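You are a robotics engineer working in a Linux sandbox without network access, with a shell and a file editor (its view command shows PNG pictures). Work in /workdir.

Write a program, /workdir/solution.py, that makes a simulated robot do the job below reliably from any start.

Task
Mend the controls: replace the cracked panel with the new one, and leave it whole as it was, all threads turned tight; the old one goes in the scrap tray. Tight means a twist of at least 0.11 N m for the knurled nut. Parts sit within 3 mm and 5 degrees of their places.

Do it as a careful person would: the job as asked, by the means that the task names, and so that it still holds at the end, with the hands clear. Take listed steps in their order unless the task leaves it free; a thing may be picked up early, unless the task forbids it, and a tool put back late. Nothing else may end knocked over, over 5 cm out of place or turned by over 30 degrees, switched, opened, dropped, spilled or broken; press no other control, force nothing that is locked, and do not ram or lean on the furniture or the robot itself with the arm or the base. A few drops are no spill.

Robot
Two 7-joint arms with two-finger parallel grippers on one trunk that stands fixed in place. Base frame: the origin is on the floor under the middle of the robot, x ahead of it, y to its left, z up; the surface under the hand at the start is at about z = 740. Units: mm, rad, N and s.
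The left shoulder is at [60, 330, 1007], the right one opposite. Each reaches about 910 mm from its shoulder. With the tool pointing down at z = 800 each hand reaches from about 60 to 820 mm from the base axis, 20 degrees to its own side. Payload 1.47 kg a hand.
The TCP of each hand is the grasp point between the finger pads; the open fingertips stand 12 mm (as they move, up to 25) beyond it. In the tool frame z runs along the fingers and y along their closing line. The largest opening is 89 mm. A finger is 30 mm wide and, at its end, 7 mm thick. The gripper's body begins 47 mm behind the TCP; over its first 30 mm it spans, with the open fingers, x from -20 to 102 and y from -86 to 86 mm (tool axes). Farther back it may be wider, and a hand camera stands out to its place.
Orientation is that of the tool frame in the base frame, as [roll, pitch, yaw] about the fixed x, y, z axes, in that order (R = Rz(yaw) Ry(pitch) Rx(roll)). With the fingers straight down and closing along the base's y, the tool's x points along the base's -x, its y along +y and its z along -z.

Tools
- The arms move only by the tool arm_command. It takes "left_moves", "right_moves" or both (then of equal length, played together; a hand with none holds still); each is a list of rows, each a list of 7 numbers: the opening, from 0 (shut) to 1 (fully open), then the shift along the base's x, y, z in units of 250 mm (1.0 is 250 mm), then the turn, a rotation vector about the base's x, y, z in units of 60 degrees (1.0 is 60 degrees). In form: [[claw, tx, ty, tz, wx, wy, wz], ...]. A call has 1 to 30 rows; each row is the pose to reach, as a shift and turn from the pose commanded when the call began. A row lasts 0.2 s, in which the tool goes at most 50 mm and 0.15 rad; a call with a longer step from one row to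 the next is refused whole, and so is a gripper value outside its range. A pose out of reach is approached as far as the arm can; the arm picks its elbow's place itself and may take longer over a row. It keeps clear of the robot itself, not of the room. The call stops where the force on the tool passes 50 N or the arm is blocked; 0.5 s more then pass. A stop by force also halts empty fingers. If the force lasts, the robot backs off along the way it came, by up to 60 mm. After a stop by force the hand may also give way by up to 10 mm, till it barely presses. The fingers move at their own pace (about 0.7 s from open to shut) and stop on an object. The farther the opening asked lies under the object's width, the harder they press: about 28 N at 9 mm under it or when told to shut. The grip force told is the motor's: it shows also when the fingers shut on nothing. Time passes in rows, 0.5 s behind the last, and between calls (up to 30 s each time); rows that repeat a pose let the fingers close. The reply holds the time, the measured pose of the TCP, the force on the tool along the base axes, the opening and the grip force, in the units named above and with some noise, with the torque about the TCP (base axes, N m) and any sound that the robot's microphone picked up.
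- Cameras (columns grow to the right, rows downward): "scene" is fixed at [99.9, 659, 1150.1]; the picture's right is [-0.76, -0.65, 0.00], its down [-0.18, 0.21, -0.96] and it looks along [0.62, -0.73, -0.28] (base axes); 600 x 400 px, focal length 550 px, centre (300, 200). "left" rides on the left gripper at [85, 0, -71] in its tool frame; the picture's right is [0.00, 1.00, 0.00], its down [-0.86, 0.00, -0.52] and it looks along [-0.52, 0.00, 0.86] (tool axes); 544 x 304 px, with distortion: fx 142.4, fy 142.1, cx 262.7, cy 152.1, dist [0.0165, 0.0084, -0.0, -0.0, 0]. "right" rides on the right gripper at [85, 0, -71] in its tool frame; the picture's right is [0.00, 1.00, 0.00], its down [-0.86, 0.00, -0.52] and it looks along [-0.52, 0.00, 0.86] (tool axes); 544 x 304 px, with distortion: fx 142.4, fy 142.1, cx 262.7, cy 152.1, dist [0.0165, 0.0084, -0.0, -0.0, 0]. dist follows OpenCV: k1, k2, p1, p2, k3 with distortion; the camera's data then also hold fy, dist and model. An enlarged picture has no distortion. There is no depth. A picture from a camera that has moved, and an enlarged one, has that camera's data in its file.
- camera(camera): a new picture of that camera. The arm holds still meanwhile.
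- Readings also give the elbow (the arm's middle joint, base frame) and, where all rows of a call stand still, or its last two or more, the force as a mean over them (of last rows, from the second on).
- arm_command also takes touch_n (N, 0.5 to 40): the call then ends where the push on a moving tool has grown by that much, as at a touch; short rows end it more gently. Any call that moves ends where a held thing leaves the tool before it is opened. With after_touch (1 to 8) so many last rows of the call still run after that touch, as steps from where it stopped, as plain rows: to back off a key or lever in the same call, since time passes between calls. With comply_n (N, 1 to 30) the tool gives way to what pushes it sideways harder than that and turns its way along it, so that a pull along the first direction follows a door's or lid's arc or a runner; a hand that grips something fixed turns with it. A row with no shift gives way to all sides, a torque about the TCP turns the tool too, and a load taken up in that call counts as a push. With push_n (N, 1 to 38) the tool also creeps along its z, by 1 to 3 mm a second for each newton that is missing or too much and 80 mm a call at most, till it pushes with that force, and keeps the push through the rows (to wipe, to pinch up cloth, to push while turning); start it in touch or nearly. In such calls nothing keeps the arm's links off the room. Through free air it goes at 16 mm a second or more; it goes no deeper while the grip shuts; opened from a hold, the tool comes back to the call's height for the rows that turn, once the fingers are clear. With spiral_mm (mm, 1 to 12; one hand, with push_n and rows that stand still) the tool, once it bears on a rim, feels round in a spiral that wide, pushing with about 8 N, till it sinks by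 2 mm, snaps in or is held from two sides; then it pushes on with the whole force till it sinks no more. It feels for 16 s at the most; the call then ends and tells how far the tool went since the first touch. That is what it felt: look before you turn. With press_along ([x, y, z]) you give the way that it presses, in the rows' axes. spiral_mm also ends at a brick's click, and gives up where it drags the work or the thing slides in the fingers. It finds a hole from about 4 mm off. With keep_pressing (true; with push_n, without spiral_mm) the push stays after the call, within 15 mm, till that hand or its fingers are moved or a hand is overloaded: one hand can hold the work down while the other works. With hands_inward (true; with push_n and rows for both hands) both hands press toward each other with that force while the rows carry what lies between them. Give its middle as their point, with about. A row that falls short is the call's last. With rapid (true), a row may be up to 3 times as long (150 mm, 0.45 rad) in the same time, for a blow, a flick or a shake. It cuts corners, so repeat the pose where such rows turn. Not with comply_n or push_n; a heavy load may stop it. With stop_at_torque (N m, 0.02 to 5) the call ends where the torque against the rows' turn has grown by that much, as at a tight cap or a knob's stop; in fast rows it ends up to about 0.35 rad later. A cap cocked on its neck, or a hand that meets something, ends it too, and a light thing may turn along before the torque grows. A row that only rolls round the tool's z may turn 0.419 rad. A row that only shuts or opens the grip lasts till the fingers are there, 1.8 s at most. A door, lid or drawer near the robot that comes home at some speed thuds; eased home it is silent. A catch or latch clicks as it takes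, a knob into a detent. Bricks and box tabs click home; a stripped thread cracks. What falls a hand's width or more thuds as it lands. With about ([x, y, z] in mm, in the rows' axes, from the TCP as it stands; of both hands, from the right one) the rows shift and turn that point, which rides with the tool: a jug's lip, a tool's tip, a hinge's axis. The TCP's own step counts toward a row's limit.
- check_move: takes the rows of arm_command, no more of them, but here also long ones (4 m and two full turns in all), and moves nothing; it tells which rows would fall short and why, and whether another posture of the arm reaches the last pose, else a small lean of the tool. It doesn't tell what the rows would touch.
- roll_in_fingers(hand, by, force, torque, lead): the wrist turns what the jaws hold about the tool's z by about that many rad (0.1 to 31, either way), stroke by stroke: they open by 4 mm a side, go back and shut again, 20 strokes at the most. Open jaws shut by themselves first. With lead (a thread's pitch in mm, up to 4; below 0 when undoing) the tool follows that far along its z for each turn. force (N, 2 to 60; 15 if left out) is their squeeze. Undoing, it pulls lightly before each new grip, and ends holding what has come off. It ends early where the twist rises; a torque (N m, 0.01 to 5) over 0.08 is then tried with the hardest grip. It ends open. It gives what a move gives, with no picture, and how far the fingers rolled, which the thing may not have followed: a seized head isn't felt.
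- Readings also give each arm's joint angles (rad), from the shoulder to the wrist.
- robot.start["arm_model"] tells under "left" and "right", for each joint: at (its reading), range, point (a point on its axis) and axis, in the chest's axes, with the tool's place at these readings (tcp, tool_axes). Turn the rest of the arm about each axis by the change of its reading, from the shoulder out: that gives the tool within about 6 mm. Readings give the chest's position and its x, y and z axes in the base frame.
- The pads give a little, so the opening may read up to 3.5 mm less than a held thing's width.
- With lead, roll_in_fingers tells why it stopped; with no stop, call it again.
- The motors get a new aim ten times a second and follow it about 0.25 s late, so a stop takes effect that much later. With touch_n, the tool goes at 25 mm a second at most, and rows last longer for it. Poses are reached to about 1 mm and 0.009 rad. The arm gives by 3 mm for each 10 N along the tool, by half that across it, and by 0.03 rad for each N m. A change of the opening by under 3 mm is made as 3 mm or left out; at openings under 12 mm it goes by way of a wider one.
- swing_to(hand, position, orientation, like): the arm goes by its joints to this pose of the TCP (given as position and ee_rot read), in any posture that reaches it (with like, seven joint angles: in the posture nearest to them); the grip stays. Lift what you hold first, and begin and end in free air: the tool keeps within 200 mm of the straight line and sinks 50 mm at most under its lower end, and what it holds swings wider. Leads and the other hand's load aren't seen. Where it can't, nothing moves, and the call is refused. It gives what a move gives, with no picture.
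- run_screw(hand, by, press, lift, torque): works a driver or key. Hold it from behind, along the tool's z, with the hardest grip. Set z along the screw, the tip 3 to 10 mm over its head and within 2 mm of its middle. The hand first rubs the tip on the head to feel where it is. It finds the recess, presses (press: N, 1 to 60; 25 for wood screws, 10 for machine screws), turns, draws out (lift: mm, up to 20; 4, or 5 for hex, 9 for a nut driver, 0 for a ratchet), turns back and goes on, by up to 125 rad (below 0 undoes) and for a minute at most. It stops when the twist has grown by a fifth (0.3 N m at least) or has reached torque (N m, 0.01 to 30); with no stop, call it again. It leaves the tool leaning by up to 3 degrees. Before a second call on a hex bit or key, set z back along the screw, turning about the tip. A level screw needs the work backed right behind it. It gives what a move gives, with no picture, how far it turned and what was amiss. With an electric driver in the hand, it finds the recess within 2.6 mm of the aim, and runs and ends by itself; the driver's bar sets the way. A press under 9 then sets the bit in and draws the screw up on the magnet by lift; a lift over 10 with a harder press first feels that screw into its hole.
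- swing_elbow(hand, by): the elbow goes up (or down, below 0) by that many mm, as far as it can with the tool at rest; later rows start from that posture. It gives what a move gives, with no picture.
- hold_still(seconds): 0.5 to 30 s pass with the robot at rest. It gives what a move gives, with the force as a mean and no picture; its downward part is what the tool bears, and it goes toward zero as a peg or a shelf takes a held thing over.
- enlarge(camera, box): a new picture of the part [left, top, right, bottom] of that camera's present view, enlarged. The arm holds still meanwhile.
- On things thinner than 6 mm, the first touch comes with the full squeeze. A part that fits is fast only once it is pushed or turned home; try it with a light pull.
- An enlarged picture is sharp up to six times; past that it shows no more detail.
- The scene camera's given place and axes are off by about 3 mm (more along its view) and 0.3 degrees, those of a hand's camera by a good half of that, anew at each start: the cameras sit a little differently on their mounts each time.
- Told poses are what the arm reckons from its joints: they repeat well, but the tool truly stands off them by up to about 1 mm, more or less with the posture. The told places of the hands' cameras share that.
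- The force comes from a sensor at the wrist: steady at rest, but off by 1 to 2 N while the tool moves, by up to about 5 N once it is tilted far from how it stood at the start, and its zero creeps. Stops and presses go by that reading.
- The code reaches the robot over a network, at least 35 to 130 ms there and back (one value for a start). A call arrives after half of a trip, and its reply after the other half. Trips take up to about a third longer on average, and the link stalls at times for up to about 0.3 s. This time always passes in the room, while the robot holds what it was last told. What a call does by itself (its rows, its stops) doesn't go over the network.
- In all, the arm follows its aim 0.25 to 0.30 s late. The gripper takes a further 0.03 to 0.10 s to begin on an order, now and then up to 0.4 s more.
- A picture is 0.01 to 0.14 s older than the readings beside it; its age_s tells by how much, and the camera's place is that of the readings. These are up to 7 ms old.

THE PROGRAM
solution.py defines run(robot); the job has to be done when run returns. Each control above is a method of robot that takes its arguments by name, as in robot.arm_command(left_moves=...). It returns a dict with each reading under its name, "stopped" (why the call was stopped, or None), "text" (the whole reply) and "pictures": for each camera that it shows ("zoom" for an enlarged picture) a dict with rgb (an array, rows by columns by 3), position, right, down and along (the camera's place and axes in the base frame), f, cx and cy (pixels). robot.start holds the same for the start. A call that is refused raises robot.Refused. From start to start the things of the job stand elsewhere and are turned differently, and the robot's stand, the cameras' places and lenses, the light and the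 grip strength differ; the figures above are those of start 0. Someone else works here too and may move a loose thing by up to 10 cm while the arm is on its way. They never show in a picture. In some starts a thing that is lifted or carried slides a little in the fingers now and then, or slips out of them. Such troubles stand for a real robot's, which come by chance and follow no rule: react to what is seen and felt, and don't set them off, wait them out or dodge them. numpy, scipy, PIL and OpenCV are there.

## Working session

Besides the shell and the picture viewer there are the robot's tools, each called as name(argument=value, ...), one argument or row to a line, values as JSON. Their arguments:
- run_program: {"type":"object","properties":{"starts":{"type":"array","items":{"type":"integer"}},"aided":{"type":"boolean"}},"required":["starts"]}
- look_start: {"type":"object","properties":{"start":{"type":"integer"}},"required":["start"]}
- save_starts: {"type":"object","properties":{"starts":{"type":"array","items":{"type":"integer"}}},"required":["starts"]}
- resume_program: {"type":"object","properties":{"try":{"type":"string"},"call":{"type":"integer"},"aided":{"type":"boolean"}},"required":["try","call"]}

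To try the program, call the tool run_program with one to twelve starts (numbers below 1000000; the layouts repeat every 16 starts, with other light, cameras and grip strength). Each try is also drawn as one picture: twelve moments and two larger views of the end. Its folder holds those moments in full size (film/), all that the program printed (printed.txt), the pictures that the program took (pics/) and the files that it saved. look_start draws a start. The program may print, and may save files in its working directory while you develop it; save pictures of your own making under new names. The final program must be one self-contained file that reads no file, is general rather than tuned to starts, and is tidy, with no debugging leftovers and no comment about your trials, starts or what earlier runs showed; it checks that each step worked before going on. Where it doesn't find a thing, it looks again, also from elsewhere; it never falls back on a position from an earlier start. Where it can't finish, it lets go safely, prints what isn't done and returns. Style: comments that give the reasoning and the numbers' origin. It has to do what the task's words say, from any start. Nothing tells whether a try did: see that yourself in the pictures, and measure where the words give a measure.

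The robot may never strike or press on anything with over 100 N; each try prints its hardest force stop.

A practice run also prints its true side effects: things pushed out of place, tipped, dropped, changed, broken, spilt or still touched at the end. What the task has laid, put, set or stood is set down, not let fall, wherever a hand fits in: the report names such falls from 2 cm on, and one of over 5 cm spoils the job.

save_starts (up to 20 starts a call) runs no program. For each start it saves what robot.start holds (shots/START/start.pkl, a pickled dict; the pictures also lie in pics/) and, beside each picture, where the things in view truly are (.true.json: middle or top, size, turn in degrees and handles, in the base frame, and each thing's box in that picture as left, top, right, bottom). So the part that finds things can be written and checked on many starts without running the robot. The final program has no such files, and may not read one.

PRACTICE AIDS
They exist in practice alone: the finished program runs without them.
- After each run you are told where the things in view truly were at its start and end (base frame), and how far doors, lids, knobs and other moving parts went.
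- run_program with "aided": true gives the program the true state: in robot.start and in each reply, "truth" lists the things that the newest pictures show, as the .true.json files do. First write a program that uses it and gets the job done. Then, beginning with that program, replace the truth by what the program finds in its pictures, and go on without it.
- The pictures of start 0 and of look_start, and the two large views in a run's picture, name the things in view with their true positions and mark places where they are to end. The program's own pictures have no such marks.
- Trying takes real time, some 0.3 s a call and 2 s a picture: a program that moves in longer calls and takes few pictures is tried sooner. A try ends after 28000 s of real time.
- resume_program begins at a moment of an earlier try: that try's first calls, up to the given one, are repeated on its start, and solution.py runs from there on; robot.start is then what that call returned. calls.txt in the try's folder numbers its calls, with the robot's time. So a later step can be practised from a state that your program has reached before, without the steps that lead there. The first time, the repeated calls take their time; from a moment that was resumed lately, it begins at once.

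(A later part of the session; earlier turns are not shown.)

run_program(
  starts=[2000,2001,2002,2003,2004,2005,2006,2007,2008,2009,2010,2011],
)

```text
start 2000: the program ran to its end; ended at 1878 s after 463 calls; force stops 0; side effects: none; picture: runs/033_start2000/film.png
truly, at the start (base frame, mm): new panel middle [618.0, -87.0, 754.0], turned -9.0 degrees; knurled nut middle [571.0, 151.0, 791.0], turned -90.0 degrees; switch tip middle [571.0, 151.0, 806.0], turned -90.0 degrees; knurled nut middle [578.0, 101.0, 791.0], turned -90.0 degrees; black knob middle [578.0, 101.0, 805.0], turned -90.0 degrees; knurled nut middle [586.0, 42.0, 791.0], turned -90.0 degrees; black knob middle [586.0, 42.0, 805.0], turned -90.0 degrees; cracked panel middle [579.0, 95.0, 784.0], turned -82.0 degrees; scrap tray top [643.0, -185.0, 744.0], turned -90.0 degrees; guitar body middle [672.0, 182.0, 774.0], turned -90.0 degrees; panel rest middle [618.0, -87.0, 745.0], turned -9.0 degrees; scrap tray middle [643.0, -185.0, 752.0], turned -90.0 degrees
truly, at the end (base frame, mm): new panel middle [578.0, 95.0, 784.0], turned -81.0 degrees; knurled nut middle [570.0, 150.0, 791.0], turned -121.0 degrees; switch tip middle [570.0, 150.0, 806.0], turned -94.0 degrees; knurled nut middle [577.0, 101.0, 791.0], turned -119.0 degrees; black knob middle [577.0, 101.0, 805.0], turned -102.0 degrees; knurled nut middle [585.0, 41.0, 791.0], turned -119.0 degrees; black knob middle [585.0, 41.0, 805.0], turned -103.0 degrees; cracked panel middle [643.0, -185.0, 748.0], turned 180.0 degrees; scrap tray top [643.0, -185.0, 744.0], turned -90.0 degrees; gold pole piece middle [569.0, 502.0, 759.0], turned -90.0 degrees; pole holder middle [623.0, 520.0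, 747.0], turned 0.0 degrees; gold pole piece middle [641.0, 502.0, 759.0], turned -90.0 degrees
The new panel is on, its nuts are tight, the caps are home and the old panel is in the tray.

start 2001: the program ran to its end; ended at 1926 s after 474 calls; force stops 0; side effects: none; picture: runs/033_start2001/film.png
truly, at the start (base frame, mm): new panel middle [590.0, -61.0, 754.0], turned -1.0 degrees; knurled nut middle [571.0, 151.0, 791.0], turned -90.0 degrees; switch tip middle [571.0, 151.0, 806.0], turned -90.0 degrees; knurled nut middle [578.0, 101.0, 791.0], turned -90.0 degrees; black knob middle [578.0, 101.0, 805.0], turned -90.0 degrees; knurled nut middle [586.0, 42.0, 791.0], turned -90.0 degrees; black knob middle [586.0, 42.0, 805.0], turned -90.0 degrees; cracked panel middle [579.0, 95.0, 784.0], turned -82.0 degrees; scrap tray top [643.0, -185.0, 744.0], turned -90.0 degrees; panel rest middle [590.0, -61.0, 745.0], turned -1.0 degrees; scrap tray middle [643.0, -185.0, 752.0], turned -90.0 degrees; guitar body middle [672.0, 182.0, 774.0], turned -90.0 degrees
truly, at the end (base frame, mm): new panel middle [576.0, 99.0, 784.0], turned -82.0 degrees; knurled nut middle [569.0, 154.0, 791.0], turned -124.0 degrees; switch tip middle [569.0, 154.0, 806.0], turned -92.0 degrees; knurled nut middle [576.0, 105.0, 791.0], turned -122.0 degrees; black knob middle [576.0, 105.0, 805.0], turned -104.0 degrees; knurled nut middle [583.0, 45.0, 791.0], turned -120.0 degrees; black knob middle [583.0, 45.0, 805.0], turned -104.0 degrees; cracked panel middle [642.0, -184.0, 748.0], turned -180.0 degrees; scrap tray top [643.0, -185.0, 744.0], turned -90.0 degrees; gold pole piece middle [569.0, 502.0, 759.0], turned -90.0 degrees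; silver pole piece middle [569.0, 538.0, 759.0], turned -90.0 degrees; gold pole piece middle [605.0, 502.0, 759.0], turned -90.0 degrees; silver pole piece middle [605.0, 538.0, 759.0], turned -90.0 degrees; pole holder middle [623.0, 520.0, 747.0], turned 0.0 degrees; gold pole piece middle [641.0, 502.0, 759.0], turned -90.0 degrees
Once more, as the nut slipped out of the fingers.
The new panel is on, its nuts are tight, the caps are home and the old panel is in the tray.

start 2002: the program ran to its end; ended at 1906 s after 457 calls; force stops 0; side effects: none; picture: runs/033_start2002/film.png
truly, at the start (base frame, mm): new panel middle [542.0, -113.0, 754.0], turned -4.0 degrees; knurled nut middle [521.0, 101.0, 791.0], turned -90.0 degrees; switch tip middle [521.0, 101.0, 806.0], turned -90.0 degrees; knurled nut middle [528.0, 51.0, 791.0], turned -90.0 degrees; black knob middle [528.0, 51.0, 805.0], turned -90.0 degrees; knurled nut middle [537.0, -8.0, 791.0], turned -90.0 degrees; black knob middle [537.0, -8.0, 805.0], turned -90.0 degrees; cracked panel middle [529.0, 45.0, 784.0], turned -82.0 degrees; scrap tray top [593.0, -235.0, 744.0], turned -90.0 degrees; panel rest middle [542.0, -113.0, 745.0], turned -4.0 degrees; scrap tray middle [593.0, -235.0, 752.0], turned -90.0 degrees; guitar body middle [622.0, 132.0, 774.0], turned -90.0 degrees
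truly, at the end (base frame, mm): new panel middle [528.0, 47.0, 784.0], turned -81.0 degrees; knurled nut middle [521.0, 103.0, 791.0], turned -121.0 degrees; switch tip middle [521.0, 103.0, 806.0], turned -98.0 degrees; knurled nut middle [527.0, 53.0, 791.0], turned -120.0 degrees; black knob middle [527.0, 53.0, 805.0], turned -104.0 degrees; knurled nut middle [536.0, -6.0, 791.0], turned -120.0 degrees; black knob middle [536.0, -6.0, 805.0], turned -104.0 degrees; cracked panel middle [594.0, -235.0, 748.0], turned 179.0 degrees; scrap tray top [593.0, -235.0, 744.0], turned -90.0 degrees; gold pole piece middle [519.0, 452.0, 759.0], turned -90.0 degrees; gold pole piece middle [555.0, 452.0, 759.0], turned -90.0 degrees; pole holder middle [573.0, 470.0, 747.0], turned 0.0 degrees; silver pole piece middle [591.0, 488.0, 759.0], turned -90.0 degrees; gold pole piece middle [591.0, 452.0, 759.0], turned -90.0 degrees; silver pole piece middle [627.0, 488.0, 759.0], turned -90.0 degrees; gold pole piece middle [627.0, 452.0, 759.0], turned -90.0 degrees
The new panel is on, its nuts are tight, the caps are home and the old panel is in the tray.

start 2003: the program ran to its end; ended at 2008 s after 497 calls; force stops 0; side effects: none; picture: runs/033_start2003/film.png
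truly, at the start (base frame, mm): new panel middle [579.0, -22.0, 754.0], turned 4.0 degrees; knurled nut middle [571.0, 201.0, 791.0], turned -90.0 degrees; switch tip middle [571.0, 201.0, 806.0], turned -90.0 degrees; knurled nut middle [578.0, 151.0, 791.0], turned -90.0 degrees; black knob middle [578.0, 151.0, 805.0], turned -90.0 degrees; knurled nut middle [586.0, 92.0, 791.0], turned -90.0 degrees; black knob middle [586.0, 92.0, 805.0], turned -90.0 degrees; cracked panel middle [579.0, 145.0, 784.0], turned -82.0 degrees; scrap tray top [643.0, -135.0, 744.0], turned -90.0 degrees; panel rest middle [579.0, -22.0, 745.0], turned 4.0 degrees; scrap tray middle [643.0, -135.0, 752.0], turned -90.0 degrees; guitar body middle [672.0, 232.0, 774.0], turned -90.0 degrees; gold pole piece middle [569.0, 552.0, 759.0], turned -90.0 degrees; gold pole piece middle [605.0, 552.0, 759.0], turned -90.0 degrees; silver pole piece middle [569.0, 588.0, 759.0], turned -90.0 degrees; gold pole piece middle [641.0, 552.0, 759.0], turned -90.0 degrees
truly, at the end (base frame, mm): new panel middle [580.0, 151.0, 784.0], turned -82.0 degrees; knurled nut middle [573.0, 207.0, 791.0], turned -121.0 degrees; switch tip middle [574.0, 206.0, 806.0], turned -94.0 degrees; knurled nut middle [580.0, 157.0, 791.0], turned -120.0 degrees; black knob middle [580.0, 157.0, 805.0], turned -103.0 degrees; knurled nut middle [588.0, 97.0, 791.0], turned -120.0 degrees; black knob middle [588.0, 97.0, 805.0], turned -104.0 degrees; cracked panel middle [643.0, -134.0, 748.0], turned -179.0 degrees; scrap tray top [643.0, -135.0, 744.0], turned -90.0 degrees; gold pole piece middle [569.0, 552.0, 759.0], turned -90.0 degrees; silver pole piece middle [569.0, 588.0, 759.0], turned -90.0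 degrees; gold pole piece middle [605.0, 552.0, 759.0], turned -90.0 degrees; silver pole piece middle [605.0, 588.0, 759.0], turned -90.0 degrees
Once more, as the cracked panel slipped out of the fingers.
The new panel is on, its nuts are tight, the caps are home and the old panel is in the tray.

start 2004: the program ran to its end; ended at 1894 s after 455 calls; force stops 0; side effects: none; picture: runs/033_start2004/film.png
truly, at the start (base frame, mm): new panel middle [604.0, -27.0, 754.0], turned -13.0 degrees; knurled nut middle [621.0, 200.0, 791.0], turned -90.0 degrees; switch tip middle [621.0, 200.0, 806.0], turned -90.0 degrees; knurled nut middle [628.0, 151.0, 791.0], turned -90.0 degrees; black knob middle [628.0, 151.0, 805.0], turned -90.0 degrees; knurled nut middle [637.0, 92.0, 791.0], turned -90.0 degrees; black knob middle [637.0, 92.0, 805.0], turned -90.0 degrees; cracked panel middle [629.0, 145.0, 784.0], turned -82.0 degrees; scrap tray top [693.0, -135.0, 744.0], turned -90.0 degrees; panel rest middle [604.0, -27.0, 745.0], turned -13.0 degrees
truly, at the end (base frame, mm): new panel middle [630.0, 143.0, 784.0], turned -81.0 degrees; knurled nut middle [621.0, 198.0, 791.0], turned -121.0 degrees; switch tip middle [621.0, 198.0, 806.0], turned -98.0 degrees; knurled nut middle [629.0, 149.0, 791.0], turned -120.0 degrees; black knob middle [629.0, 149.0, 805.0], turned -102.0 degrees; knurled nut middle [637.0, 89.0, 791.0], turned -119.0 degrees; black knob middle [637.0, 89.0, 805.0], turned -103.0 degrees; cracked panel middle [695.0, -136.0, 748.0], turned 180.0 degrees; scrap tray top [693.0, -135.0, 744.0], turned -90.0 degrees; gold pole piece middle [619.0, 552.0, 759.0], turned -90.0 degrees; silver pole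 piece middle [619.0, 588.0, 759.0], turned -90.0 degrees
The new panel is on, its nuts are tight, the caps are home and the old panel is in the tray.

start 2005: the program ran to its end; ended at 1887 s after 449 calls; force stops 0; side effects: none; picture: runs/033_start2005/film.png
truly, at the start (base frame, mm): new panel middle [720.0, -21.0, 754.0], turned -11.0 degrees; knurled nut middle [621.0, 201.0, 791.0], turned -90.0 degrees; switch tip middle [621.0, 201.0, 806.0], turned -90.0 degrees; knurled nut middle [628.0, 151.0, 791.0], turned -90.0 degrees; black knob middle [628.0, 151.0, 805.0], turned -90.0 degrees; knurled nut middle [636.0, 92.0, 791.0], turned -90.0 degrees; black knob middle [636.0, 92.0, 805.0], turned -90.0 degrees; cracked panel middle [629.0, 145.0, 784.0], turned -82.0 degrees; scrap tray top [693.0, -135.0, 744.0], turned -90.0 degrees; scrap tray middle [693.0, -135.0, 752.0], turned -90.0 degrees; guitar body middle [722.0, 232.0, 774.0], turned -90.0 degrees
truly, at the end (base frame, mm): new panel middle [629.0, 144.0, 784.0], turned -81.0 degrees; knurled nut middle [621.0, 199.0, 791.0], turned -121.0 degrees; switch tip middle [621.0, 199.0, 806.0], turned -91.0 degrees; knurled nut middle [628.0, 149.0, 791.0], turned -119.0 degrees; black knob middle [628.0, 149.0, 805.0], turned -96.0 degrees; knurled nut middle [637.0, 90.0, 791.0], turned -134.0 degrees; black knob middle [637.0, 90.0, 805.0], turned -101.0 degrees; cracked panel middle [693.0, -134.0, 748.0], turned 180.0 degrees; scrap tray top [693.0, -135.0, 744.0], turned -90.0 degrees
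The new panel is on, its nuts are tight, the caps are home and the old panel is in the tray.

start 2006: the program ran to its end; ended at 1901 s after 452 calls; force stops 0; side effects: none; picture: runs/033_start2006/film.png
truly, at the start (base frame, mm): new panel middle [487.0, 31.0, 754.0], turned 12.0 degrees; knurled nut middle [521.0, 250.0, 791.0], turned -90.0 degrees; switch tip middle [521.0, 250.0, 806.0], turned -90.0 degrees; knurled nut middle [528.0, 201.0, 791.0], turned -90.0 degrees; black knob middle [528.0, 201.0, 805.0], turned -90.0 degrees; knurled nut middle [537.0, 142.0, 791.0], turned -90.0 degrees; black knob middle [537.0, 142.0, 805.0], turned -90.0 degrees; cracked panel middle [529.0, 195.0, 784.0], turned -82.0 degrees; scrap tray top [593.0, -85.0, 744.0], turned -90.0 degrees; panel rest middle [487.0, 31.0, 745.0], turned 12.0 degrees; scrap tray middle [593.0, -85.0, 752.0], turned -90.0 degrees; guitar body middle [622.0, 281.0, 774.0], turned -90.0 degrees
truly, at the end (base frame, mm): new panel middle [524.0, 202.0, 784.0], turned -82.0 degrees; knurled nut middle [517.0, 257.0, 791.0], turned -123.0 degrees; switch tip middle [518.0, 257.0, 806.0], turned -92.0 degrees; knurled nut middle [523.0, 207.0, 791.0], turned -136.0 degrees; black knob middle [523.0, 207.0, 805.0], turned -103.0 degrees; knurled nut middle [530.0, 147.0, 791.0], turned -122.0 degrees; black knob middle [530.0, 147.0, 805.0], turned -99.0 degrees; cracked panel middle [593.0, -85.0, 748.0], turned -180.0 degrees; scrap tray top [593.0, -85.0, 744.0], turned -90.0 degrees; gold pole piece middle [519.0, 602.0, 759.0], turned -90.0 degrees; silver pole piece middle [519.0, 638.0, 759.0], turned -90.0 degrees; gold pole piece middle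 [555.0, 602.0, 759.0], turned -90.0 degrees; silver pole piece middle [555.0, 638.0, 759.0], turned -90.0 degrees; gold pole piece middle [591.0, 602.0, 759.0], turned -90.0 degrees; pole holder middle [573.0, 620.0, 747.0], turned 0.0 degrees; silver pole piece middle [591.0, 638.0, 759.0], turned -90.0 degrees
The new panel is on, its nuts are tight, the caps are home and the old panel is in the tray.

start 2007: the program ran to its end; ended at 1872 s after 448 calls; force stops 0; side effects: none; picture: runs/033_start2007/film.png
truly, at the start (base frame, mm): new panel middle [644.0, -91.0, 754.0], turned 2.0 degrees; knurled nut middle [571.0, 151.0, 791.0], turned -90.0 degrees; switch tip middle [571.0, 151.0, 806.0], turned -90.0 degrees; black knob middle [578.0, 101.0, 805.0], turned -90.0 degrees; knurled nut middle [586.0, 42.0, 791.0], turned -90.0 degrees; black knob middle [586.0, 42.0, 805.0], turned -90.0 degrees; cracked panel middle [579.0, 95.0, 784.0], turned -82.0 degrees; scrap tray top [643.0, -185.0, 744.0], turned -90.0 degrees; scrap tray middle [643.0, -185.0, 752.0], turned -90.0 degrees; panel rest middle [644.0, -91.0, 745.0], turned 2.0 degrees; guitar body middle [672.0, 182.0, 774.0], turned -90.0 degrees
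truly, at the end (base frame, mm): new panel middle [577.0, 96.0, 784.0], turned -81.0 degrees; knurled nut middle [570.0, 151.0, 791.0], turned -122.0 degrees; switch tip middle [570.0, 151.0, 806.0], turned -90.0 degrees; knurled nut middle [577.0, 101.0, 791.0], turned -121.0 degrees; black knob middle [577.0, 101.0, 805.0], turned -93.0 degrees; knurled nut middle [585.0, 42.0, 791.0], turned -120.0 degrees; black knob middle [585.0, 42.0, 805.0], turned -94.0 degrees; cracked panel middle [641.0, -185.0, 748.0], turned -180.0 degrees; scrap tray top [643.0, -185.0, 744.0], turned -90.0 degrees; pole holder middle [623.0, 520.0, 747.0], turned 0.0 degrees
The new panel is on, its nuts are tight, the caps are home and the old panel is in the tray.

start 2008: the program ran to its end; ended at 1897 s after 448 calls; force stops 0; side effects: none; picture: runs/033_start2008/film.png
truly, at the start (base frame, mm): new panel middle [655.0, -119.0, 754.0], turned 6.0 degrees; knurled nut middle [571.0, 101.0, 791.0], turned -90.0 degrees; switch tip middle [571.0, 101.0, 806.0], turned -90.0 degrees; knurled nut middle [578.0, 51.0, 791.0], turned -90.0 degrees; black knob middle [578.0, 51.0, 805.0], turned -90.0 degrees; knurled nut middle [587.0, -8.0, 791.0], turned -90.0 degrees; black knob middle [587.0, -8.0, 805.0], turned -90.0 degrees; cracked panel middle [579.0, 45.0, 784.0], turned -82.0 degrees; scrap tray top [643.0, -235.0, 744.0], turned -90.0 degrees; scrap tray middle [643.0, -235.0, 752.0], turned -90.0 degrees; panel rest middle [655.0, -119.0, 745.0], turned 6.0 degrees; guitar body middle [672.0, 132.0, 774.0], turned -90.0 degrees; gold pole piece middle [569.0, 452.0, 759.0], turned -90.0 degrees; gold pole piece middle [605.0, 452.0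, 759.0], turned -90.0 degrees; silver pole piece middle [569.0, 488.0, 759.0], turned -90.0 degrees; gold pole piece middle [641.0, 452.0, 759.0], turned -90.0 degrees
truly, at the end (base frame, mm): new panel middle [574.0, 53.0, 784.0], turned -83.0 degrees; knurled nut middle [568.0, 109.0, 791.0], turned -123.0 degrees; switch tip middle [568.0, 109.0, 806.0], turned -91.0 degrees; knurled nut middle [573.0, 59.0, 791.0], turned -122.0 degrees; black knob middle [573.0, 59.0, 805.0], turned -93.0 degrees; knurled nut middle [580.0, 0.0, 791.0], turned -122.0 degrees; black knob middle [580.0, 0.0, 805.0], turned -92.0 degrees; cracked panel middle [642.0, -234.0, 748.0], turned 180.0 degrees; scrap tray top [643.0, -235.0, 744.0], turned -90.0 degrees; pole holder middle [623.0, 470.0, 747.0], turned 0.0 degrees
The new panel is on, its nuts are tight, the caps are home and the old panel is in the tray.

start 2009: the program ran to its end; ended at 1877 s after 440 calls; force stops 0; side effects: none; picture: runs/033_start2009/film.png
truly, at the start (base frame, mm): new panel middle [696.0, -80.0, 754.0], turned 13.0 degrees; knurled nut middle [571.0, 150.0, 791.0], turned -90.0 degrees; switch tip middle [571.0, 150.0, 806.0], turned -90.0 degrees; knurled nut middle [578.0, 101.0, 791.0], turned -90.0 degrees; black knob middle [578.0, 101.0, 805.0], turned -90.0 degrees; knurled nut middle [587.0, 42.0, 791.0], turned -90.0 degrees; black knob middle [587.0, 42.0, 805.0], turned -90.0 degrees; cracked panel middle [579.0, 95.0, 784.0], turned -82.0 degrees; scrap tray top [643.0, -185.0, 744.0], turned -90.0 degrees; scrap tray middle [643.0, -185.0, 752.0], turned -90.0 degrees; panel rest middle [696.0, -80.0, 745.0], turned 13.0 degrees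; guitar body middle [672.0, 181.0, 774.0], turned -90.0 degrees
truly, at the end (base frame, mm): new panel middle [575.0, 98.0, 784.0], turned -83.0 degrees; knurled nut middle [569.0, 154.0, 791.0], turned -121.0 degrees; switch tip middle [569.0, 154.0, 806.0], turned -91.0 degrees; knurled nut middle [575.0, 104.0, 791.0], turned -121.0 degrees; black knob middle [575.0, 104.0, 805.0], turned -93.0 degrees; knurled nut middle [583.0, 45.0, 791.0], turned -119.0 degrees; black knob middle [583.0, 45.0, 805.0], turned -93.0 degrees; cracked panel middle [643.0, -184.0, 748.0], turned 180.0 degrees; scrap tray top [643.0, -185.0, 744.0], turned -90.0 degrees; gold pole piece middle [569.0, 502.0, 759.0], turned -90.0 degrees; silver pole piece middle [569.0, 538.0, 759.0], turned -90.0 degrees; gold pole piece middle [605.0, 502.0, 759.0], turned -90.0 degrees; silver pole piece middle [605.0, 538.0, 759.0], turned -90.0 degrees; pole holder middle [623.0, 520.0, 747.0], turned 0.0 degrees; gold pole piece middle [641.0, 502.0, 759.0], turned -90.0 degrees
The new panel is on, its nuts are tight, the caps are home and the old panel is in the tray.

start 2010: the program ran to its end; ended at 1889 s after 462 calls; force stops 0; side effects: none; picture: runs/033_start2010/film.png
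truly, at the start (base frame, mm): new panel middle [605.0, -66.0, 754.0], turned 0.0 degrees; knurled nut middle [521.0, 151.0, 791.0], turned -90.0 degrees; switch tip middle [521.0, 151.0, 806.0], turned -90.0 degrees; black knob middle [528.0, 101.0, 805.0], turned -90.0 degrees; knurled nut middle [536.0, 42.0, 791.0], turned -90.0 degrees; black knob middle [536.0, 42.0, 805.0], turned -90.0 degrees; cracked panel middle [529.0, 95.0, 784.0], turned -82.0 degrees; scrap tray top [593.0, -185.0, 744.0], turned -90.0 degrees; scrap tray middle [593.0, -185.0, 752.0], turned -90.0 degrees; panel rest middle [605.0, -66.0, 745.0], turned 0.0 degrees; guitar body middle [622.0, 182.0, 774.0], turned -90.0 degrees
truly, at the end (base frame, mm): new panel middle [528.0, 95.0, 784.0], turned -81.0 degrees; knurled nut middle [520.0, 149.0, 791.0], turned -112.0 degrees; switch tip middle [520.0, 149.0, 806.0], turned -91.0 degrees; knurled nut middle [527.0, 100.0, 791.0], turned -120.0 degrees; black knob middle [527.0, 100.0, 805.0], turned -93.0 degrees; knurled nut middle [536.0, 40.0, 791.0], turned -121.0 degrees; black knob middle [536.0, 40.0, 805.0], turned -92.0 degrees; cracked panel middle [591.0, -184.0, 748.0], turned 180.0 degrees; scrap tray top [593.0, -185.0, 744.0], turned -90.0 degrees; gold pole piece middle [519.0, 502.0, 759.0], turned -90.0 degrees; silver pole piece middle [519.0, 538.0, 759.0], turned -90.0 degrees; gold pole piece middle [555.0, 502.0, 759.0], turned -90.0 degrees; silver pole piece middle [555.0, 538.0, 759.0], turned -90.0 degrees; pole holder middle [573.0, 520.0, 747.0], turned 0.0 degrees; gold pole piece middle [591.0, 502.0, 759.0], turned -90.0 degrees; silver pole piece middle [591.0, 538.0, 759.0], turned -90.0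 degrees
Once more, as the jaws did not get the nut.
The new panel is on, its nuts are tight, the caps are home and the old panel is in the tray.

start 2011: the program ran to its end; ended at 1881 s after 453 calls; force stops 0; side effects: none; picture: runs/033_start2011/film.png
truly, at the start (base frame, mm): new panel middle [677.0, -82.0, 754.0], turned 0.0 degrees; knurled nut middle [571.0, 151.0, 791.0], turned -90.0 degrees; switch tip middle [571.0, 151.0, 806.0], turned -90.0 degrees; knurled nut middle [578.0, 101.0, 791.0], turned -90.0 degrees; black knob middle [578.0, 101.0, 805.0], turned -90.0 degrees; knurled nut middle [586.0, 42.0, 791.0], turned -90.0 degrees; black knob middle [586.0, 42.0, 805.0], turned -90.0 degrees; cracked panel middle [579.0, 95.0, 784.0], turned -82.0 degrees; scrap tray top [643.0, -185.0, 744.0], turned -90.0 degrees; guitar body middle [672.0, 182.0, 774.0], turned -90.0 degrees; scrap tray middle [643.0, -185.0, 752.0], turned -90.0 degrees; gold pole piece middle [569.0, 502.0, 759.0], turned -90.0 degrees; panel rest middle [677.0, -82.0, 745.0], turned 0.0 degrees; gold pole piece middle [605.0, 502.0, 759.0], turned -90.0 degrees; silver pole piece middle [569.0, 538.0, 759.0], turned -90.0 degrees
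truly, at the end (base frame, mm): new panel middle [580.0, 92.0, 784.0], turned -81.0 degrees; knurled nut middle [571.0, 147.0, 791.0], turned -122.0 degrees; switch tip middle [571.0, 147.0, 806.0], turned -92.0 degrees; knurled nut middle [579.0, 97.0, 791.0], turned -120.0 degrees; black knob middle [579.0, 97.0, 805.0], turned -101.0 degrees; knurled nut middle [588.0, 38.0, 791.0], turned -120.0 degrees; black knob middle [588.0, 38.0, 805.0], turned -101.0 degrees; cracked panel middle [644.0, -186.0, 748.0], turned -180.0 degrees; scrap tray top [643.0, -185.0, 744.0], turned -90.0 degrees; pole holder middle [623.0, 520.0, 747.0], turned 0.0 degrees
The new panel is on, its nuts are tight, the caps are home and the old panel is in the tray.
```

run_program(
  starts=[2012,2013,2014,2015,2016,2017,2018,2019,2020,2021,2022,2023],
)

```text
start 2012: the program ran to its end; ended at 1943 s after 487 calls; force stops 0; side effects: none; picture: runs/034_start2012/film.png
truly, at the start (base frame, mm): new panel middle [628.0, -125.0, 754.0], turned -13.0 degrees; knurled nut middle [571.0, 101.0, 791.0], turned -90.0 degrees; switch tip middle [571.0, 101.0, 806.0], turned -90.0 degrees; knurled nut middle [578.0, 51.0, 791.0], turned -90.0 degrees; black knob middle [578.0, 51.0, 805.0], turned -90.0 degrees; knurled nut middle [587.0, -8.0, 791.0], turned -90.0 degrees; black knob middle [587.0, -8.0, 805.0], turned -90.0 degrees; cracked panel middle [579.0, 45.0, 784.0], turned -82.0 degrees; scrap tray top [643.0, -235.0, 744.0], turned -90.0 degrees; scrap tray middle [643.0, -235.0, 752.0], turned -90.0 degrees; guitar body middle [672.0, 132.0, 774.0], turned -90.0 degrees
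truly, at the end (base frame, mm): new panel middle [578.0, 43.0, 784.0], turned -81.0 degrees; knurled nut middle [570.0, 99.0, 791.0], turned -121.0 degrees; switch tip middle [570.0, 99.0, 806.0], turned -94.0 degrees; knurled nut middle [577.0, 49.0, 791.0], turned -119.0 degrees; black knob middle [577.0, 49.0, 805.0], turned -104.0 degrees; knurled nut middle [586.0, -10.0, 791.0], turned -120.0 degrees; black knob middle [586.0, -10.0, 805.0], turned -103.0 degrees; cracked panel middle [643.0, -233.0, 748.0], turned 180.0 degrees; scrap tray top [643.0, -235.0, 744.0], turned -90.0 degrees; gold pole piece middle [569.0, 452.0, 759.0], turned -90.0 degrees; gold pole piece middle [605.0, 452.0, 759.0], turned -90.0 degrees; pole holder middle [623.0, 470.0, 747.0], turned 0.0 degrees; silver pole piece middle [641.0, 488.0, 759.0], turned -90.0 degrees; gold pole piece middle [641.0, 452.0, 759.0], turned -90.0 degrees
Once more, as the new panel has shifted in the fingers.
The new panel is on, its nuts are tight, the caps are home and the old panel is in the tray.

start 2013: the program ran to its end; ended at 1942 s after 479 calls; force stops 0; side effects: none; picture: runs/034_start2013/film.png
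truly, at the start (base frame, mm): new panel middle [692.0, -24.0, 754.0], turned -11.0 degrees; knurled nut middle [621.0, 201.0, 791.0], turned -90.0 degrees; switch tip middle [621.0, 201.0, 806.0], turned -90.0 degrees; knurled nut middle [628.0, 151.0, 791.0], turned -90.0 degrees; black knob middle [628.0, 151.0, 805.0], turned -90.0 degrees; knurled nut middle [636.0, 92.0, 791.0], turned -90.0 degrees; black knob middle [636.0, 92.0, 805.0], turned -90.0 degrees; cracked panel middle [629.0, 145.0, 784.0], turned -82.0 degrees; scrap tray top [693.0, -135.0, 744.0], turned -90.0 degrees; scrap tray middle [693.0, -135.0, 752.0], turned -90.0 degrees; panel rest middle [692.0, -24.0, 745.0], turned -11.0 degrees
truly, at the end (base frame, mm): new panel middle [629.0, 142.0, 784.0], turned -81.0 degrees; knurled nut middle [621.0, 197.0, 791.0], turned -119.0 degrees; switch tip middle [621.0, 197.0, 806.0], turned -94.0 degrees; knurled nut middle [628.0, 147.0, 791.0], turned -118.0 degrees; black knob middle [628.0, 147.0, 805.0], turned -97.0 degrees; knurled nut middle [637.0, 88.0, 791.0], turned -117.0 degrees; black knob middle [637.0, 88.0, 805.0], turned -99.0 degrees; cracked panel middle [693.0, -135.0, 748.0], turned 180.0 degrees; scrap tray top [693.0, -135.0, 744.0], turned -90.0 degrees; gold pole piece middle [619.0, 552.0, 759.0], turned -90.0 degrees; silver pole piece middle [619.0, 588.0, 759.0], turned -90.0 degrees
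Once more, as the jaws did not get the switch tip.
The new panel is on, its nuts are tight, the caps are home and the old panel is in the tray.

start 2014: the program ran to its end; ended at 1893 s after 460 calls; force stops 0; side effects: none; picture: runs/034_start2014/film.png
truly, at the start (base frame, mm): new panel middle [551.0, -67.0, 754.0], turned -7.0 degrees; knurled nut middle [521.0, 151.0, 791.0], turned -90.0 degrees; switch tip middle [521.0, 151.0, 806.0], turned -90.0 degrees; knurled nut middle [528.0, 101.0, 791.0], turned -90.0 degrees; black knob middle [528.0, 101.0, 805.0], turned -90.0 degrees; knurled nut middle [536.0, 42.0, 791.0], turned -90.0 degrees; black knob middle [536.0, 42.0, 805.0], turned -90.0 degrees; cracked panel middle [529.0, 95.0, 784.0], turned -82.0 degrees; scrap tray top [593.0, -185.0, 744.0], turned -90.0 degrees; guitar body middle [622.0, 182.0, 774.0], turned -90.0 degrees; panel rest middle [551.0, -67.0, 745.0], turned -7.0 degrees; scrap tray middle [593.0, -185.0, 752.0], turned -90.0 degrees; gold pole piece middle [519.0, 502.0, 759.0], turned -90.0 degrees; gold pole piece middle [555.0, 502.0, 759.0], turned -90.0 degrees; gold pole piece middle [591.0, 502.0, 759.0], turned -90.0 degrees; gold pole piece middle [627.0, 502.0, 759.0], turned -90.0 degrees
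truly, at the end (base frame, mm): new panel middle [529.0, 94.0, 784.0], turned -82.0 degrees; knurled nut middle [520.0, 149.0, 791.0], turned -140.0 degrees; switch tip middle [520.0, 149.0, 806.0], turned -95.0 degrees; knurled nut middle [527.0, 100.0, 791.0], turned -120.0 degrees; black knob middle [527.0, 100.0, 805.0], turned -103.0 degrees; knurled nut middle [536.0, 40.0, 791.0], turned -119.0 degrees; black knob middle [536.0, 40.0, 805.0], turned -103.0 degrees; cracked panel middle [592.0, -184.0, 748.0], turned -180.0 degrees; scrap tray top [593.0, -185.0, 744.0], turned -90.0 degrees; gold pole piece middle [519.0, 502.0, 759.0], turned -90.0 degrees; gold pole piece middle [555.0, 502.0, 759.0], turned -90.0 degrees; silver pole piece middle [555.0, 538.0, 759.0], turned -90.0 degrees; pole holder middle [573.0, 520.0, 747.0], turned 0.0 degrees; gold pole piece middle [591.0, 502.0, 759.0], turned -90.0 degrees; silver pole piece middle [591.0, 538.0, 759.0], turned -90.0 degrees; gold pole piece middle [627.0, 502.0, 759.0], turned -90.0 degrees
The new panel is on, its nuts are tight, the caps are home and the old panel is in the tray.

start 2015: the program ran to its end; ended at 1870 s after 444 calls; force stops 0; side effects: none; picture: runs/034_start2015/film.png
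truly, at the start (base frame, mm): new panel middle [524.0, -140.0, 754.0], turned 5.0 degrees; knurled nut middle [521.0, 101.0, 791.0], turned -90.0 degrees; switch tip middle [521.0, 101.0, 806.0], turned -90.0 degrees; knurled nut middle [528.0, 51.0, 791.0], turned -90.0 degrees; black knob middle [528.0, 51.0, 805.0], turned -90.0 degrees; knurled nut middle [537.0, -8.0, 791.0], turned -90.0 degrees; black knob middle [537.0, -8.0, 805.0], turned -90.0 degrees; cracked panel middle [529.0, 45.0, 784.0], turned -82.0 degrees; scrap tray top [593.0, -235.0, 744.0], turned -90.0 degrees; guitar body middle [622.0, 132.0, 774.0], turned -90.0 degrees; panel rest middle [524.0, -140.0, 745.0], turned 5.0 degrees; scrap tray middle [593.0, -235.0, 752.0], turned -90.0 degrees; gold pole piece middle [519.0, 452.0, 759.0], turned -90.0 degrees; gold pole piece middle [555.0, 452.0, 759.0], turned -90.0 degrees; gold pole piece middle [591.0, 452.0, 759.0], turned -90.0 degrees; silver pole piece middle [519.0, 488.0, 759.0], turned -90.0 degrees
truly, at the end (base frame, mm): new panel middle [528.0, 44.0, 784.0], turned -81.0 degrees; knurled nut middle [521.0, 100.0, 791.0], turned -121.0 degrees; switch tip middle [521.0, 99.0, 806.0], turned -91.0 degrees; knurled nut middle [528.0, 50.0, 791.0], turned -120.0 degrees; black knob middle [528.0, 50.0, 805.0], turned -95.0 degrees; knurled nut middle [536.0, -9.0, 791.0], turned -134.0 degrees; black knob middle [536.0, -9.0, 805.0], turned -96.0 degrees; cracked panel middle [593.0, -235.0, 748.0], turned 180.0 degrees; scrap tray top [593.0, -235.0, 744.0], turned -90.0 degrees; pole holder middle [573.0, 470.0, 747.0], turned 0.0 degrees
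The new panel is on, its nuts are tight, the caps are home and the old panel is in the tray.

start 2016: the program ran to its end; ended at 1916 s after 459 calls; force stops 0; side effects: none; picture: runs/034_start2016/film.png
truly, at the start (base frame, mm): new panel middle [618.0, -87.0, 754.0], turned -9.0 degrees; knurled nut middle [571.0, 150.0, 791.0], turned -90.0 degrees; switch tip middle [571.0, 150.0, 806.0], turned -90.0 degrees; knurled nut middle [578.0, 101.0, 791.0], turned -90.0 degrees; black knob middle [578.0, 101.0, 805.0], turned -90.0 degrees; knurled nut middle [587.0, 42.0, 791.0], turned -90.0 degrees; black knob middle [587.0, 42.0, 805.0], turned -90.0 degrees; cracked panel middle [579.0, 95.0, 784.0], turned -82.0 degrees; scrap tray top [643.0, -185.0, 744.0], turned -90.0 degrees; guitar body middle [672.0, 181.0, 774.0], turned -90.0 degrees; panel rest middle [618.0, -87.0, 745.0], turned -9.0 degrees
truly, at the end (base frame, mm): new panel middle [573.0, 102.0, 784.0], turned -83.0 degrees; knurled nut middle [567.0, 158.0, 791.0], turned -124.0 degrees; switch tip middle [567.0, 158.0, 806.0], turned -92.0 degrees; knurled nut middle [573.0, 108.0, 791.0], turned -122.0 degrees; black knob middle [573.0, 108.0, 805.0], turned -93.0 degrees; knurled nut middle [579.0, 49.0, 791.0], turned -120.0 degrees; black knob middle [579.0, 49.0, 805.0], turned -109.0 degrees; cracked panel middle [641.0, -182.0, 748.0], turned -180.0 degrees; scrap tray top [643.0, -185.0, 744.0], turned -90.0 degrees; pole holder middle [623.0, 520.0, 747.0], turned 0.0 degrees
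The new panel is on, its nuts are tight, the caps are home and the old panel is in the tray.

start 2017: the program ran to its end; ended at 2011 s after 521 calls; force stops 0; side effects: none; picture: runs/034_start2017/film.png
truly, at the start (base frame, mm): new panel middle [590.0, -61.0, 754.0], turned -1.0 degrees; knurled nut middle [571.0, 151.0, 791.0], turned -90.0 degrees; switch tip middle [571.0, 151.0, 806.0], turned -90.0 degrees; knurled nut middle [578.0, 101.0, 791.0], turned -90.0 degrees; black knob middle [578.0, 101.0, 805.0], turned -90.0 degrees; knurled nut middle [586.0, 42.0, 791.0], turned -90.0 degrees; black knob middle [586.0, 42.0, 805.0], turned -90.0 degrees; cracked panel middle [579.0, 95.0, 784.0], turned -82.0 degrees; scrap tray top [643.0, -185.0, 744.0], turned -90.0 degrees; guitar body middle [672.0, 182.0, 774.0], turned -90.0 degrees; panel rest middle [590.0, -61.0, 745.0], turned -1.0 degrees; scrap tray middle [643.0, -185.0, 752.0], turned -90.0 degrees; gold pole piece middle [569.0, 502.0, 759.0], turned -90.0 degrees; gold pole piece middle [605.0, 502.0, 759.0], turned -90.0 degrees; gold pole piece middle [641.0, 502.0, 759.0], turned -90.0 degrees; silver pole piece middle [569.0, 538.0, 759.0], turned -90.0 degrees
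truly, at the end (base frame, mm): new panel middle [578.0, 97.0, 784.0], turned -81.0 degrees; knurled nut middle [571.0, 152.0, 791.0], turned -121.0 degrees; switch tip middle [571.0, 152.0, 806.0], turned -96.0 degrees; knurled nut middle [578.0, 102.0, 791.0], turned -119.0 degrees; black knob middle [578.0, 102.0, 805.0], turned -103.0 degrees; knurled nut middle [586.0, 43.0, 791.0], turned -117.0 degrees; black knob middle [586.0, 43.0, 805.0], turned -104.0 degrees; cracked panel middle [643.0, -186.0, 748.0], turned 180.0 degrees; scrap tray top [643.0, -185.0, 744.0], turned -90.0 degrees; gold pole piece middle [569.0, 502.0, 759.0], turned -90.0 degrees; silver pole piece middle [569.0, 538.0, 759.0], turned -90.0 degrees; gold pole piece middle [605.0, 502.0, 759.0], turned -90.0 degrees; silver pole piece middle [605.0, 538.0, 759.0], turned -90.0 degrees; pole holder middle [623.0, 520.0, 747.0], turned 0.0 degrees; gold pole piece middle [641.0, 502.0, 759.0], turned -90.0 degrees
Once more, as the jaws did not get the nut.
The new panel is on, its nuts are tight, the caps are home and the old panel is in the tray.

start 2018: the program ran to its end; ended at 1935 s after 469 calls; force stops 0; side effects: none; picture: runs/034_start2018/film.png
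truly, at the start (base frame, mm): new panel middle [542.0, -113.0, 754.0], turned -4.0 degrees; knurled nut middle [521.0, 101.0, 791.0], turned -90.0 degrees; switch tip middle [521.0, 101.0, 806.0], turned -90.0 degrees; knurled nut middle [528.0, 51.0, 791.0], turned -90.0 degrees; black knob middle [528.0, 51.0, 805.0], turned -90.0 degrees; knurled nut middle [537.0, -8.0, 791.0], turned -90.0 degrees; black knob middle [537.0, -8.0, 805.0], turned -90.0 degrees; cracked panel middle [529.0, 45.0, 784.0], turned -82.0 degrees; scrap tray top [593.0, -235.0, 744.0], turned -90.0 degrees; guitar body middle [622.0, 132.0, 774.0], turned -90.0 degrees; panel rest middle [542.0, -113.0, 745.0], turned -4.0 degrees; gold pole piece middle [519.0, 452.0, 759.0], turned -90.0 degrees; gold pole piece middle [555.0, 452.0, 759.0], turned -90.0 degrees; gold pole piece middle [591.0, 452.0, 759.0], turned -90.0 degrees; scrap tray middle [593.0, -235.0, 752.0], turned -90.0 degrees; silver pole piece middle [519.0, 488.0, 759.0], turned -90.0 degrees
truly, at the end (base frame, mm): new panel middle [521.0, 55.0, 784.0], turned -84.0 degrees; knurled nut middle [517.0, 111.0, 791.0], turned -124.0 degrees; switch tip middle [517.0, 111.0, 806.0], turned -92.0 degrees; knurled nut middle [522.0, 61.0, 791.0], turned -124.0 degrees; black knob middle [522.0, 61.0, 805.0], turned -91.0 degrees; knurled nut middle [528.0, 1.0, 791.0], turned -123.0 degrees; black knob middle [528.0, 1.0, 805.0], turned -91.0 degrees; cracked panel middle [594.0, -234.0, 748.0], turned 180.0 degrees; scrap tray top [593.0, -235.0, 744.0], turned -90.0 degrees; silver pole piece middle [519.0, 488.0, 759.0], turned -90.0 degrees; gold pole piece middle [519.0, 452.0, 759.0], turned -90.0 degrees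; silver pole piece middle [555.0, 488.0, 759.0], turned -90.0 degrees; gold pole piece middle [555.0, 452.0, 759.0], turned -90.0 degrees; pole holder middle [573.0, 470.0, 747.0], turned 0.0 degrees; silver pole piece middle [591.0, 488.0, 759.0], turned -90.0 degrees; gold pole piece middle [591.0, 452.0, 759.0], turned -90.0 degrees
The new panel is on, its nuts are tight, the caps are home and the old panel is in the tray.

start 2019: the program ran to its end; ended at 1968 s after 515 calls; force stops 0; side effects: none; picture: runs/034_start2019/film.png
truly, at the start (base frame, mm): new panel middle [579.0, -22.0, 754.0], turned 4.0 degrees; knurled nut middle [571.0, 200.0, 791.0], turned -90.0 degrees; switch tip middle [571.0, 200.0, 806.0], turned -90.0 degrees; knurled nut middle [578.0, 151.0, 791.0], turned -90.0 degrees; black knob middle [578.0, 151.0, 805.0], turned -90.0 degrees; knurled nut middle [587.0, 92.0, 791.0], turned -90.0 degrees; black knob middle [587.0, 92.0, 805.0], turned -90.0 degrees; cracked panel middle [579.0, 145.0, 784.0], turned -82.0 degrees; scrap tray top [643.0, -135.0, 744.0], turned -90.0 degrees; panel rest middle [579.0, -22.0, 745.0], turned 4.0 degrees; scrap tray middle [643.0, -135.0, 752.0], turned -90.0 degrees; guitar body middle [672.0, 231.0, 774.0], turned -90.0 degrees
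truly, at the end (base frame, mm): new panel middle [576.0, 147.0, 784.0], turned -83.0 degrees; knurled nut middle [569.0, 202.0, 791.0], turned -119.0 degrees; switch tip middle [569.0, 202.0, 806.0], turned -92.0 degrees; knurled nut middle [576.0, 153.0, 791.0], turned -119.0 degrees; black knob middle [576.0, 153.0, 806.0], turned -97.0 degrees; knurled nut middle [584.0, 93.0, 791.0], turned -117.0 degrees; black knob middle [584.0, 93.0, 805.0], turned -94.0 degrees; cracked panel middle [646.0, -135.0, 748.0], turned 180.0 degrees; scrap tray top [643.0, -135.0, 744.0], turned -90.0 degrees; gold pole piece middle [569.0, 552.0, 759.0], turned -90.0 degrees; silver pole piece middle [569.0, 588.0, 759.0], turned -90.0 degrees; gold pole piece middle [605.0, 552.0, 759.0], turned -90.0 degrees; silver pole piece middle [605.0, 588.0, 759.0], turned -90.0 degrees
Once more, as the jaws did not get the nut.
The new panel is on, its nuts are tight, the caps are home and the old panel is in the tray.

start 2020: the program ran to its end; ended at 1895 s after 449 calls; force stops 0; side effects: none; picture: runs/034_start2020/film.png
truly, at the start (base frame, mm): new panel middle [604.0, -27.0, 754.0], turned -13.0 degrees; knurled nut middle [621.0, 200.0, 791.0], turned -90.0 degrees; switch tip middle [621.0, 200.0, 806.0], turned -90.0 degrees; knurled nut middle [628.0, 151.0, 791.0], turned -90.0 degrees; black knob middle [628.0, 151.0, 805.0], turned -90.0 degrees; knurled nut middle [637.0, 92.0, 791.0], turned -90.0 degrees; black knob middle [637.0, 92.0, 805.0], turned -90.0 degrees; cracked panel middle [629.0, 145.0, 784.0], turned -82.0 degrees; scrap tray top [693.0, -135.0, 744.0], turned -90.0 degrees; panel rest middle [604.0, -27.0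, 745.0], turned -13.0 degrees
truly, at the end (base frame, mm): new panel middle [626.0, 145.0, 784.0], turned -82.0 degrees; knurled nut middle [619.0, 200.0, 791.0], turned -120.0 degrees; switch tip middle [619.0, 200.0, 806.0], turned -91.0 degrees; knurled nut middle [626.0, 151.0, 791.0], turned -119.0 degrees; black knob middle [626.0, 151.0, 805.0], turned -97.0 degrees; knurled nut middle [635.0, 91.0, 791.0], turned -119.0 degrees; black knob middle [635.0, 91.0, 805.0], turned -97.0 degrees; cracked panel middle [691.0, -136.0, 748.0], turned 180.0 degrees; scrap tray top [693.0, -135.0, 744.0], turned -90.0 degrees; gold pole piece middle [619.0, 552.0, 759.0], turned -90.0 degrees; silver pole piece middle [619.0, 588.0, 759.0], turned -90.0 degrees
The new panel is on, its nuts are tight, the caps are home and the old panel is in the tray.

start 2021: the program ran to its end; ended at 1935 s after 457 calls; force stops 0; side effects: none; picture: runs/034_start2021/film.png
truly, at the start (base frame, mm): new panel middle [720.0, -21.0, 754.0], turned -11.0 degrees; knurled nut middle [621.0, 201.0, 791.0], turned -90.0 degrees; switch tip middle [621.0, 201.0, 806.0], turned -90.0 degrees; black knob middle [628.0, 151.0, 805.0], turned -90.0 degrees; black knob middle [636.0, 92.0, 805.0], turned -90.0 degrees; cracked panel middle [629.0, 145.0, 784.0], turned -82.0 degrees; scrap tray top [693.0, -135.0, 744.0], turned -90.0 degrees; scrap tray middle [693.0, -135.0, 752.0], turned -90.0 degrees; guitar body middle [722.0, 232.0, 774.0], turned -90.0 degrees
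truly, at the end (base frame, mm): new panel middle [630.0, 144.0, 784.0], turned -81.0 degrees; knurled nut middle [621.0, 199.0, 791.0], turned -121.0 degrees; switch tip middle [621.0, 199.0, 806.0], turned -92.0 degrees; knurled nut middle [628.0, 149.0, 791.0], turned -120.0 degrees; black knob middle [628.0, 149.0, 805.0], turned -97.0 degrees; knurled nut middle [637.0, 90.0, 791.0], turned -117.0 degrees; black knob middle [637.0, 90.0, 805.0], turned -96.0 degrees; cracked panel middle [694.0, -134.0, 748.0], turned 180.0 degrees; scrap tray top [693.0, -135.0, 744.0], turned -90.0 degrees
The new panel is on, its nuts are tight, the caps are home and the old panel is in the tray.

start 2022: the program ran to its end; ended at 2358 s after 708 calls; force stops 0; side effects: none; picture: runs/034_start2022/film.png
truly, at the start (base frame, mm): new panel middle [487.0, 31.0, 754.0], turned 12.0 degrees; knurled nut middle [521.0, 250.0, 791.0], turned -90.0 degrees; switch tip middle [521.0, 250.0, 806.0], turned -90.0 degrees; knurled nut middle [528.0, 201.0, 791.0], turned -90.0 degrees; black knob middle [528.0, 201.0, 805.0], turned -90.0 degrees; knurled nut middle [537.0, 142.0, 791.0], turned -90.0 degrees; black knob middle [537.0, 142.0, 805.0], turned -90.0 degrees; cracked panel middle [529.0, 195.0, 784.0], turned -82.0 degrees; scrap tray top [593.0, -85.0, 744.0], turned -90.0 degrees; scrap tray middle [593.0, -85.0, 752.0], turned -90.0 degrees; panel rest middle [487.0, 31.0, 745.0], turned 12.0 degrees; guitar body middle [622.0, 281.0, 774.0], turned -90.0 degrees
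truly, at the end (base frame, mm): new panel middle [526.0, 195.0, 784.0], turned -82.0 degrees; knurled nut middle [519.0, 251.0, 791.0], turned -120.0 degrees; switch tip middle [519.0, 251.0, 806.0], turned 34.0 degrees; knurled nut middle [526.0, 201.0, 791.0], turned -119.0 degrees; black knob middle [526.0, 201.0, 805.0], turned -104.0 degrees; knurled nut middle [534.0, 142.0, 791.0], turned -119.0 degrees; black knob middle [534.0, 142.0, 805.0], turned -104.0 degrees; cracked panel middle [593.0, -84.0, 748.0], turned -180.0 degrees; scrap tray top [593.0, -85.0, 744.0], turned -90.0 degrees; gold pole piece middle [519.0, 602.0, 759.0], turned -90.0 degrees; silver pole piece middle [519.0, 638.0, 759.0], turned -90.0 degrees; gold pole piece middle [555.0, 602.0, 759.0], turned -90.0 degrees; silver pole piece middle [555.0, 638.0, 759.0], turned -90.0 degrees; gold pole piece middle [591.0, 602.0, 759.0], turned -90.0 degrees; pole holder middle [573.0, 620.0, 747.0], turned 0.0 degrees; silver pole piece middle [591.0, 638.0, 759.0], turned -90.0 degrees
Once more, as the switch tip slipped out of the fingers.
The new panel is on, its nuts are tight, the caps are home and the old panel is in the tray.

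start 2023: the program ran to its end; ended at 2034 s after 511 calls; force stops 0; side effects: none; picture: runs/034_start2023/film.png
truly, at the start (base frame, mm): new panel middle [644.0, -91.0, 754.0], turned 2.0 degrees; knurled nut middle [571.0, 151.0, 791.0], turned -90.0 degrees; switch tip middle [571.0, 151.0, 806.0], turned -90.0 degrees; knurled nut middle [578.0, 101.0, 791.0], turned -90.0 degrees; black knob middle [578.0, 101.0, 805.0], turned -90.0 degrees; knurled nut middle [586.0, 42.0, 791.0], turned -90.0 degrees; black knob middle [586.0, 42.0, 805.0], turned -90.0 degrees; cracked panel middle [579.0, 95.0, 784.0], turned -82.0 degrees; scrap tray top [643.0, -185.0, 744.0], turned -90.0 degrees; gold pole piece middle [569.0, 502.0, 759.0], turned -90.0 degrees; gold pole piece middle [605.0, 502.0, 759.0], turned -90.0 degrees; guitar body middle [672.0, 182.0, 774.0], turned -90.0 degrees; gold pole piece middle [641.0, 502.0, 759.0], turned -90.0 degrees; silver pole piece middle [569.0, 538.0, 759.0], turned -90.0 degrees; gold pole piece middle [677.0, 502.0, 759.0], turned -90.0 degrees; silver pole piece middle [605.0, 538.0, 759.0], turned -90.0 degrees
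truly, at the end (base frame, mm): new panel middle [574.0, 102.0, 784.0], turned -83.0 degrees; knurled nut middle [568.0, 157.0, 791.0], turned -124.0 degrees; switch tip middle [568.0, 157.0, 806.0], turned -91.0 degrees; knurled nut middle [574.0, 107.0, 791.0], turned -122.0 degrees; black knob middle [574.0, 107.0, 805.0], turned -92.0 degrees; knurled nut middle [581.0, 47.0, 791.0], turned -121.0 degrees; black knob middle [581.0, 47.0, 805.0], turned -92.0 degrees; cracked panel middle [641.0, -184.0, 748.0], turned 180.0 degrees; scrap tray top [643.0, -185.0, 744.0], turned -90.0 degrees; gold pole piece middle [569.0, 502.0, 759.0], turned -90.0 degrees; silver pole piece middle [569.0, 538.0, 759.0], turned -90.0 degrees; gold pole piece middle [605.0, 502.0, 759.0], turned -90.0 degrees; silver pole piece middle [605.0, 538.0, 759.0], turned -90.0 degrees; pole holder middle [623.0, 520.0, 747.0], turned 0.0 degrees; gold pole piece middle [641.0, 502.0, 759.0], turned -90.0 degrees
Once more, as the new panel has shifted in the fingers.
Once more, as the jaws did not get the new panel.
The new panel is on, its nuts are tight, the caps are home and the old panel is in the tray.
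```

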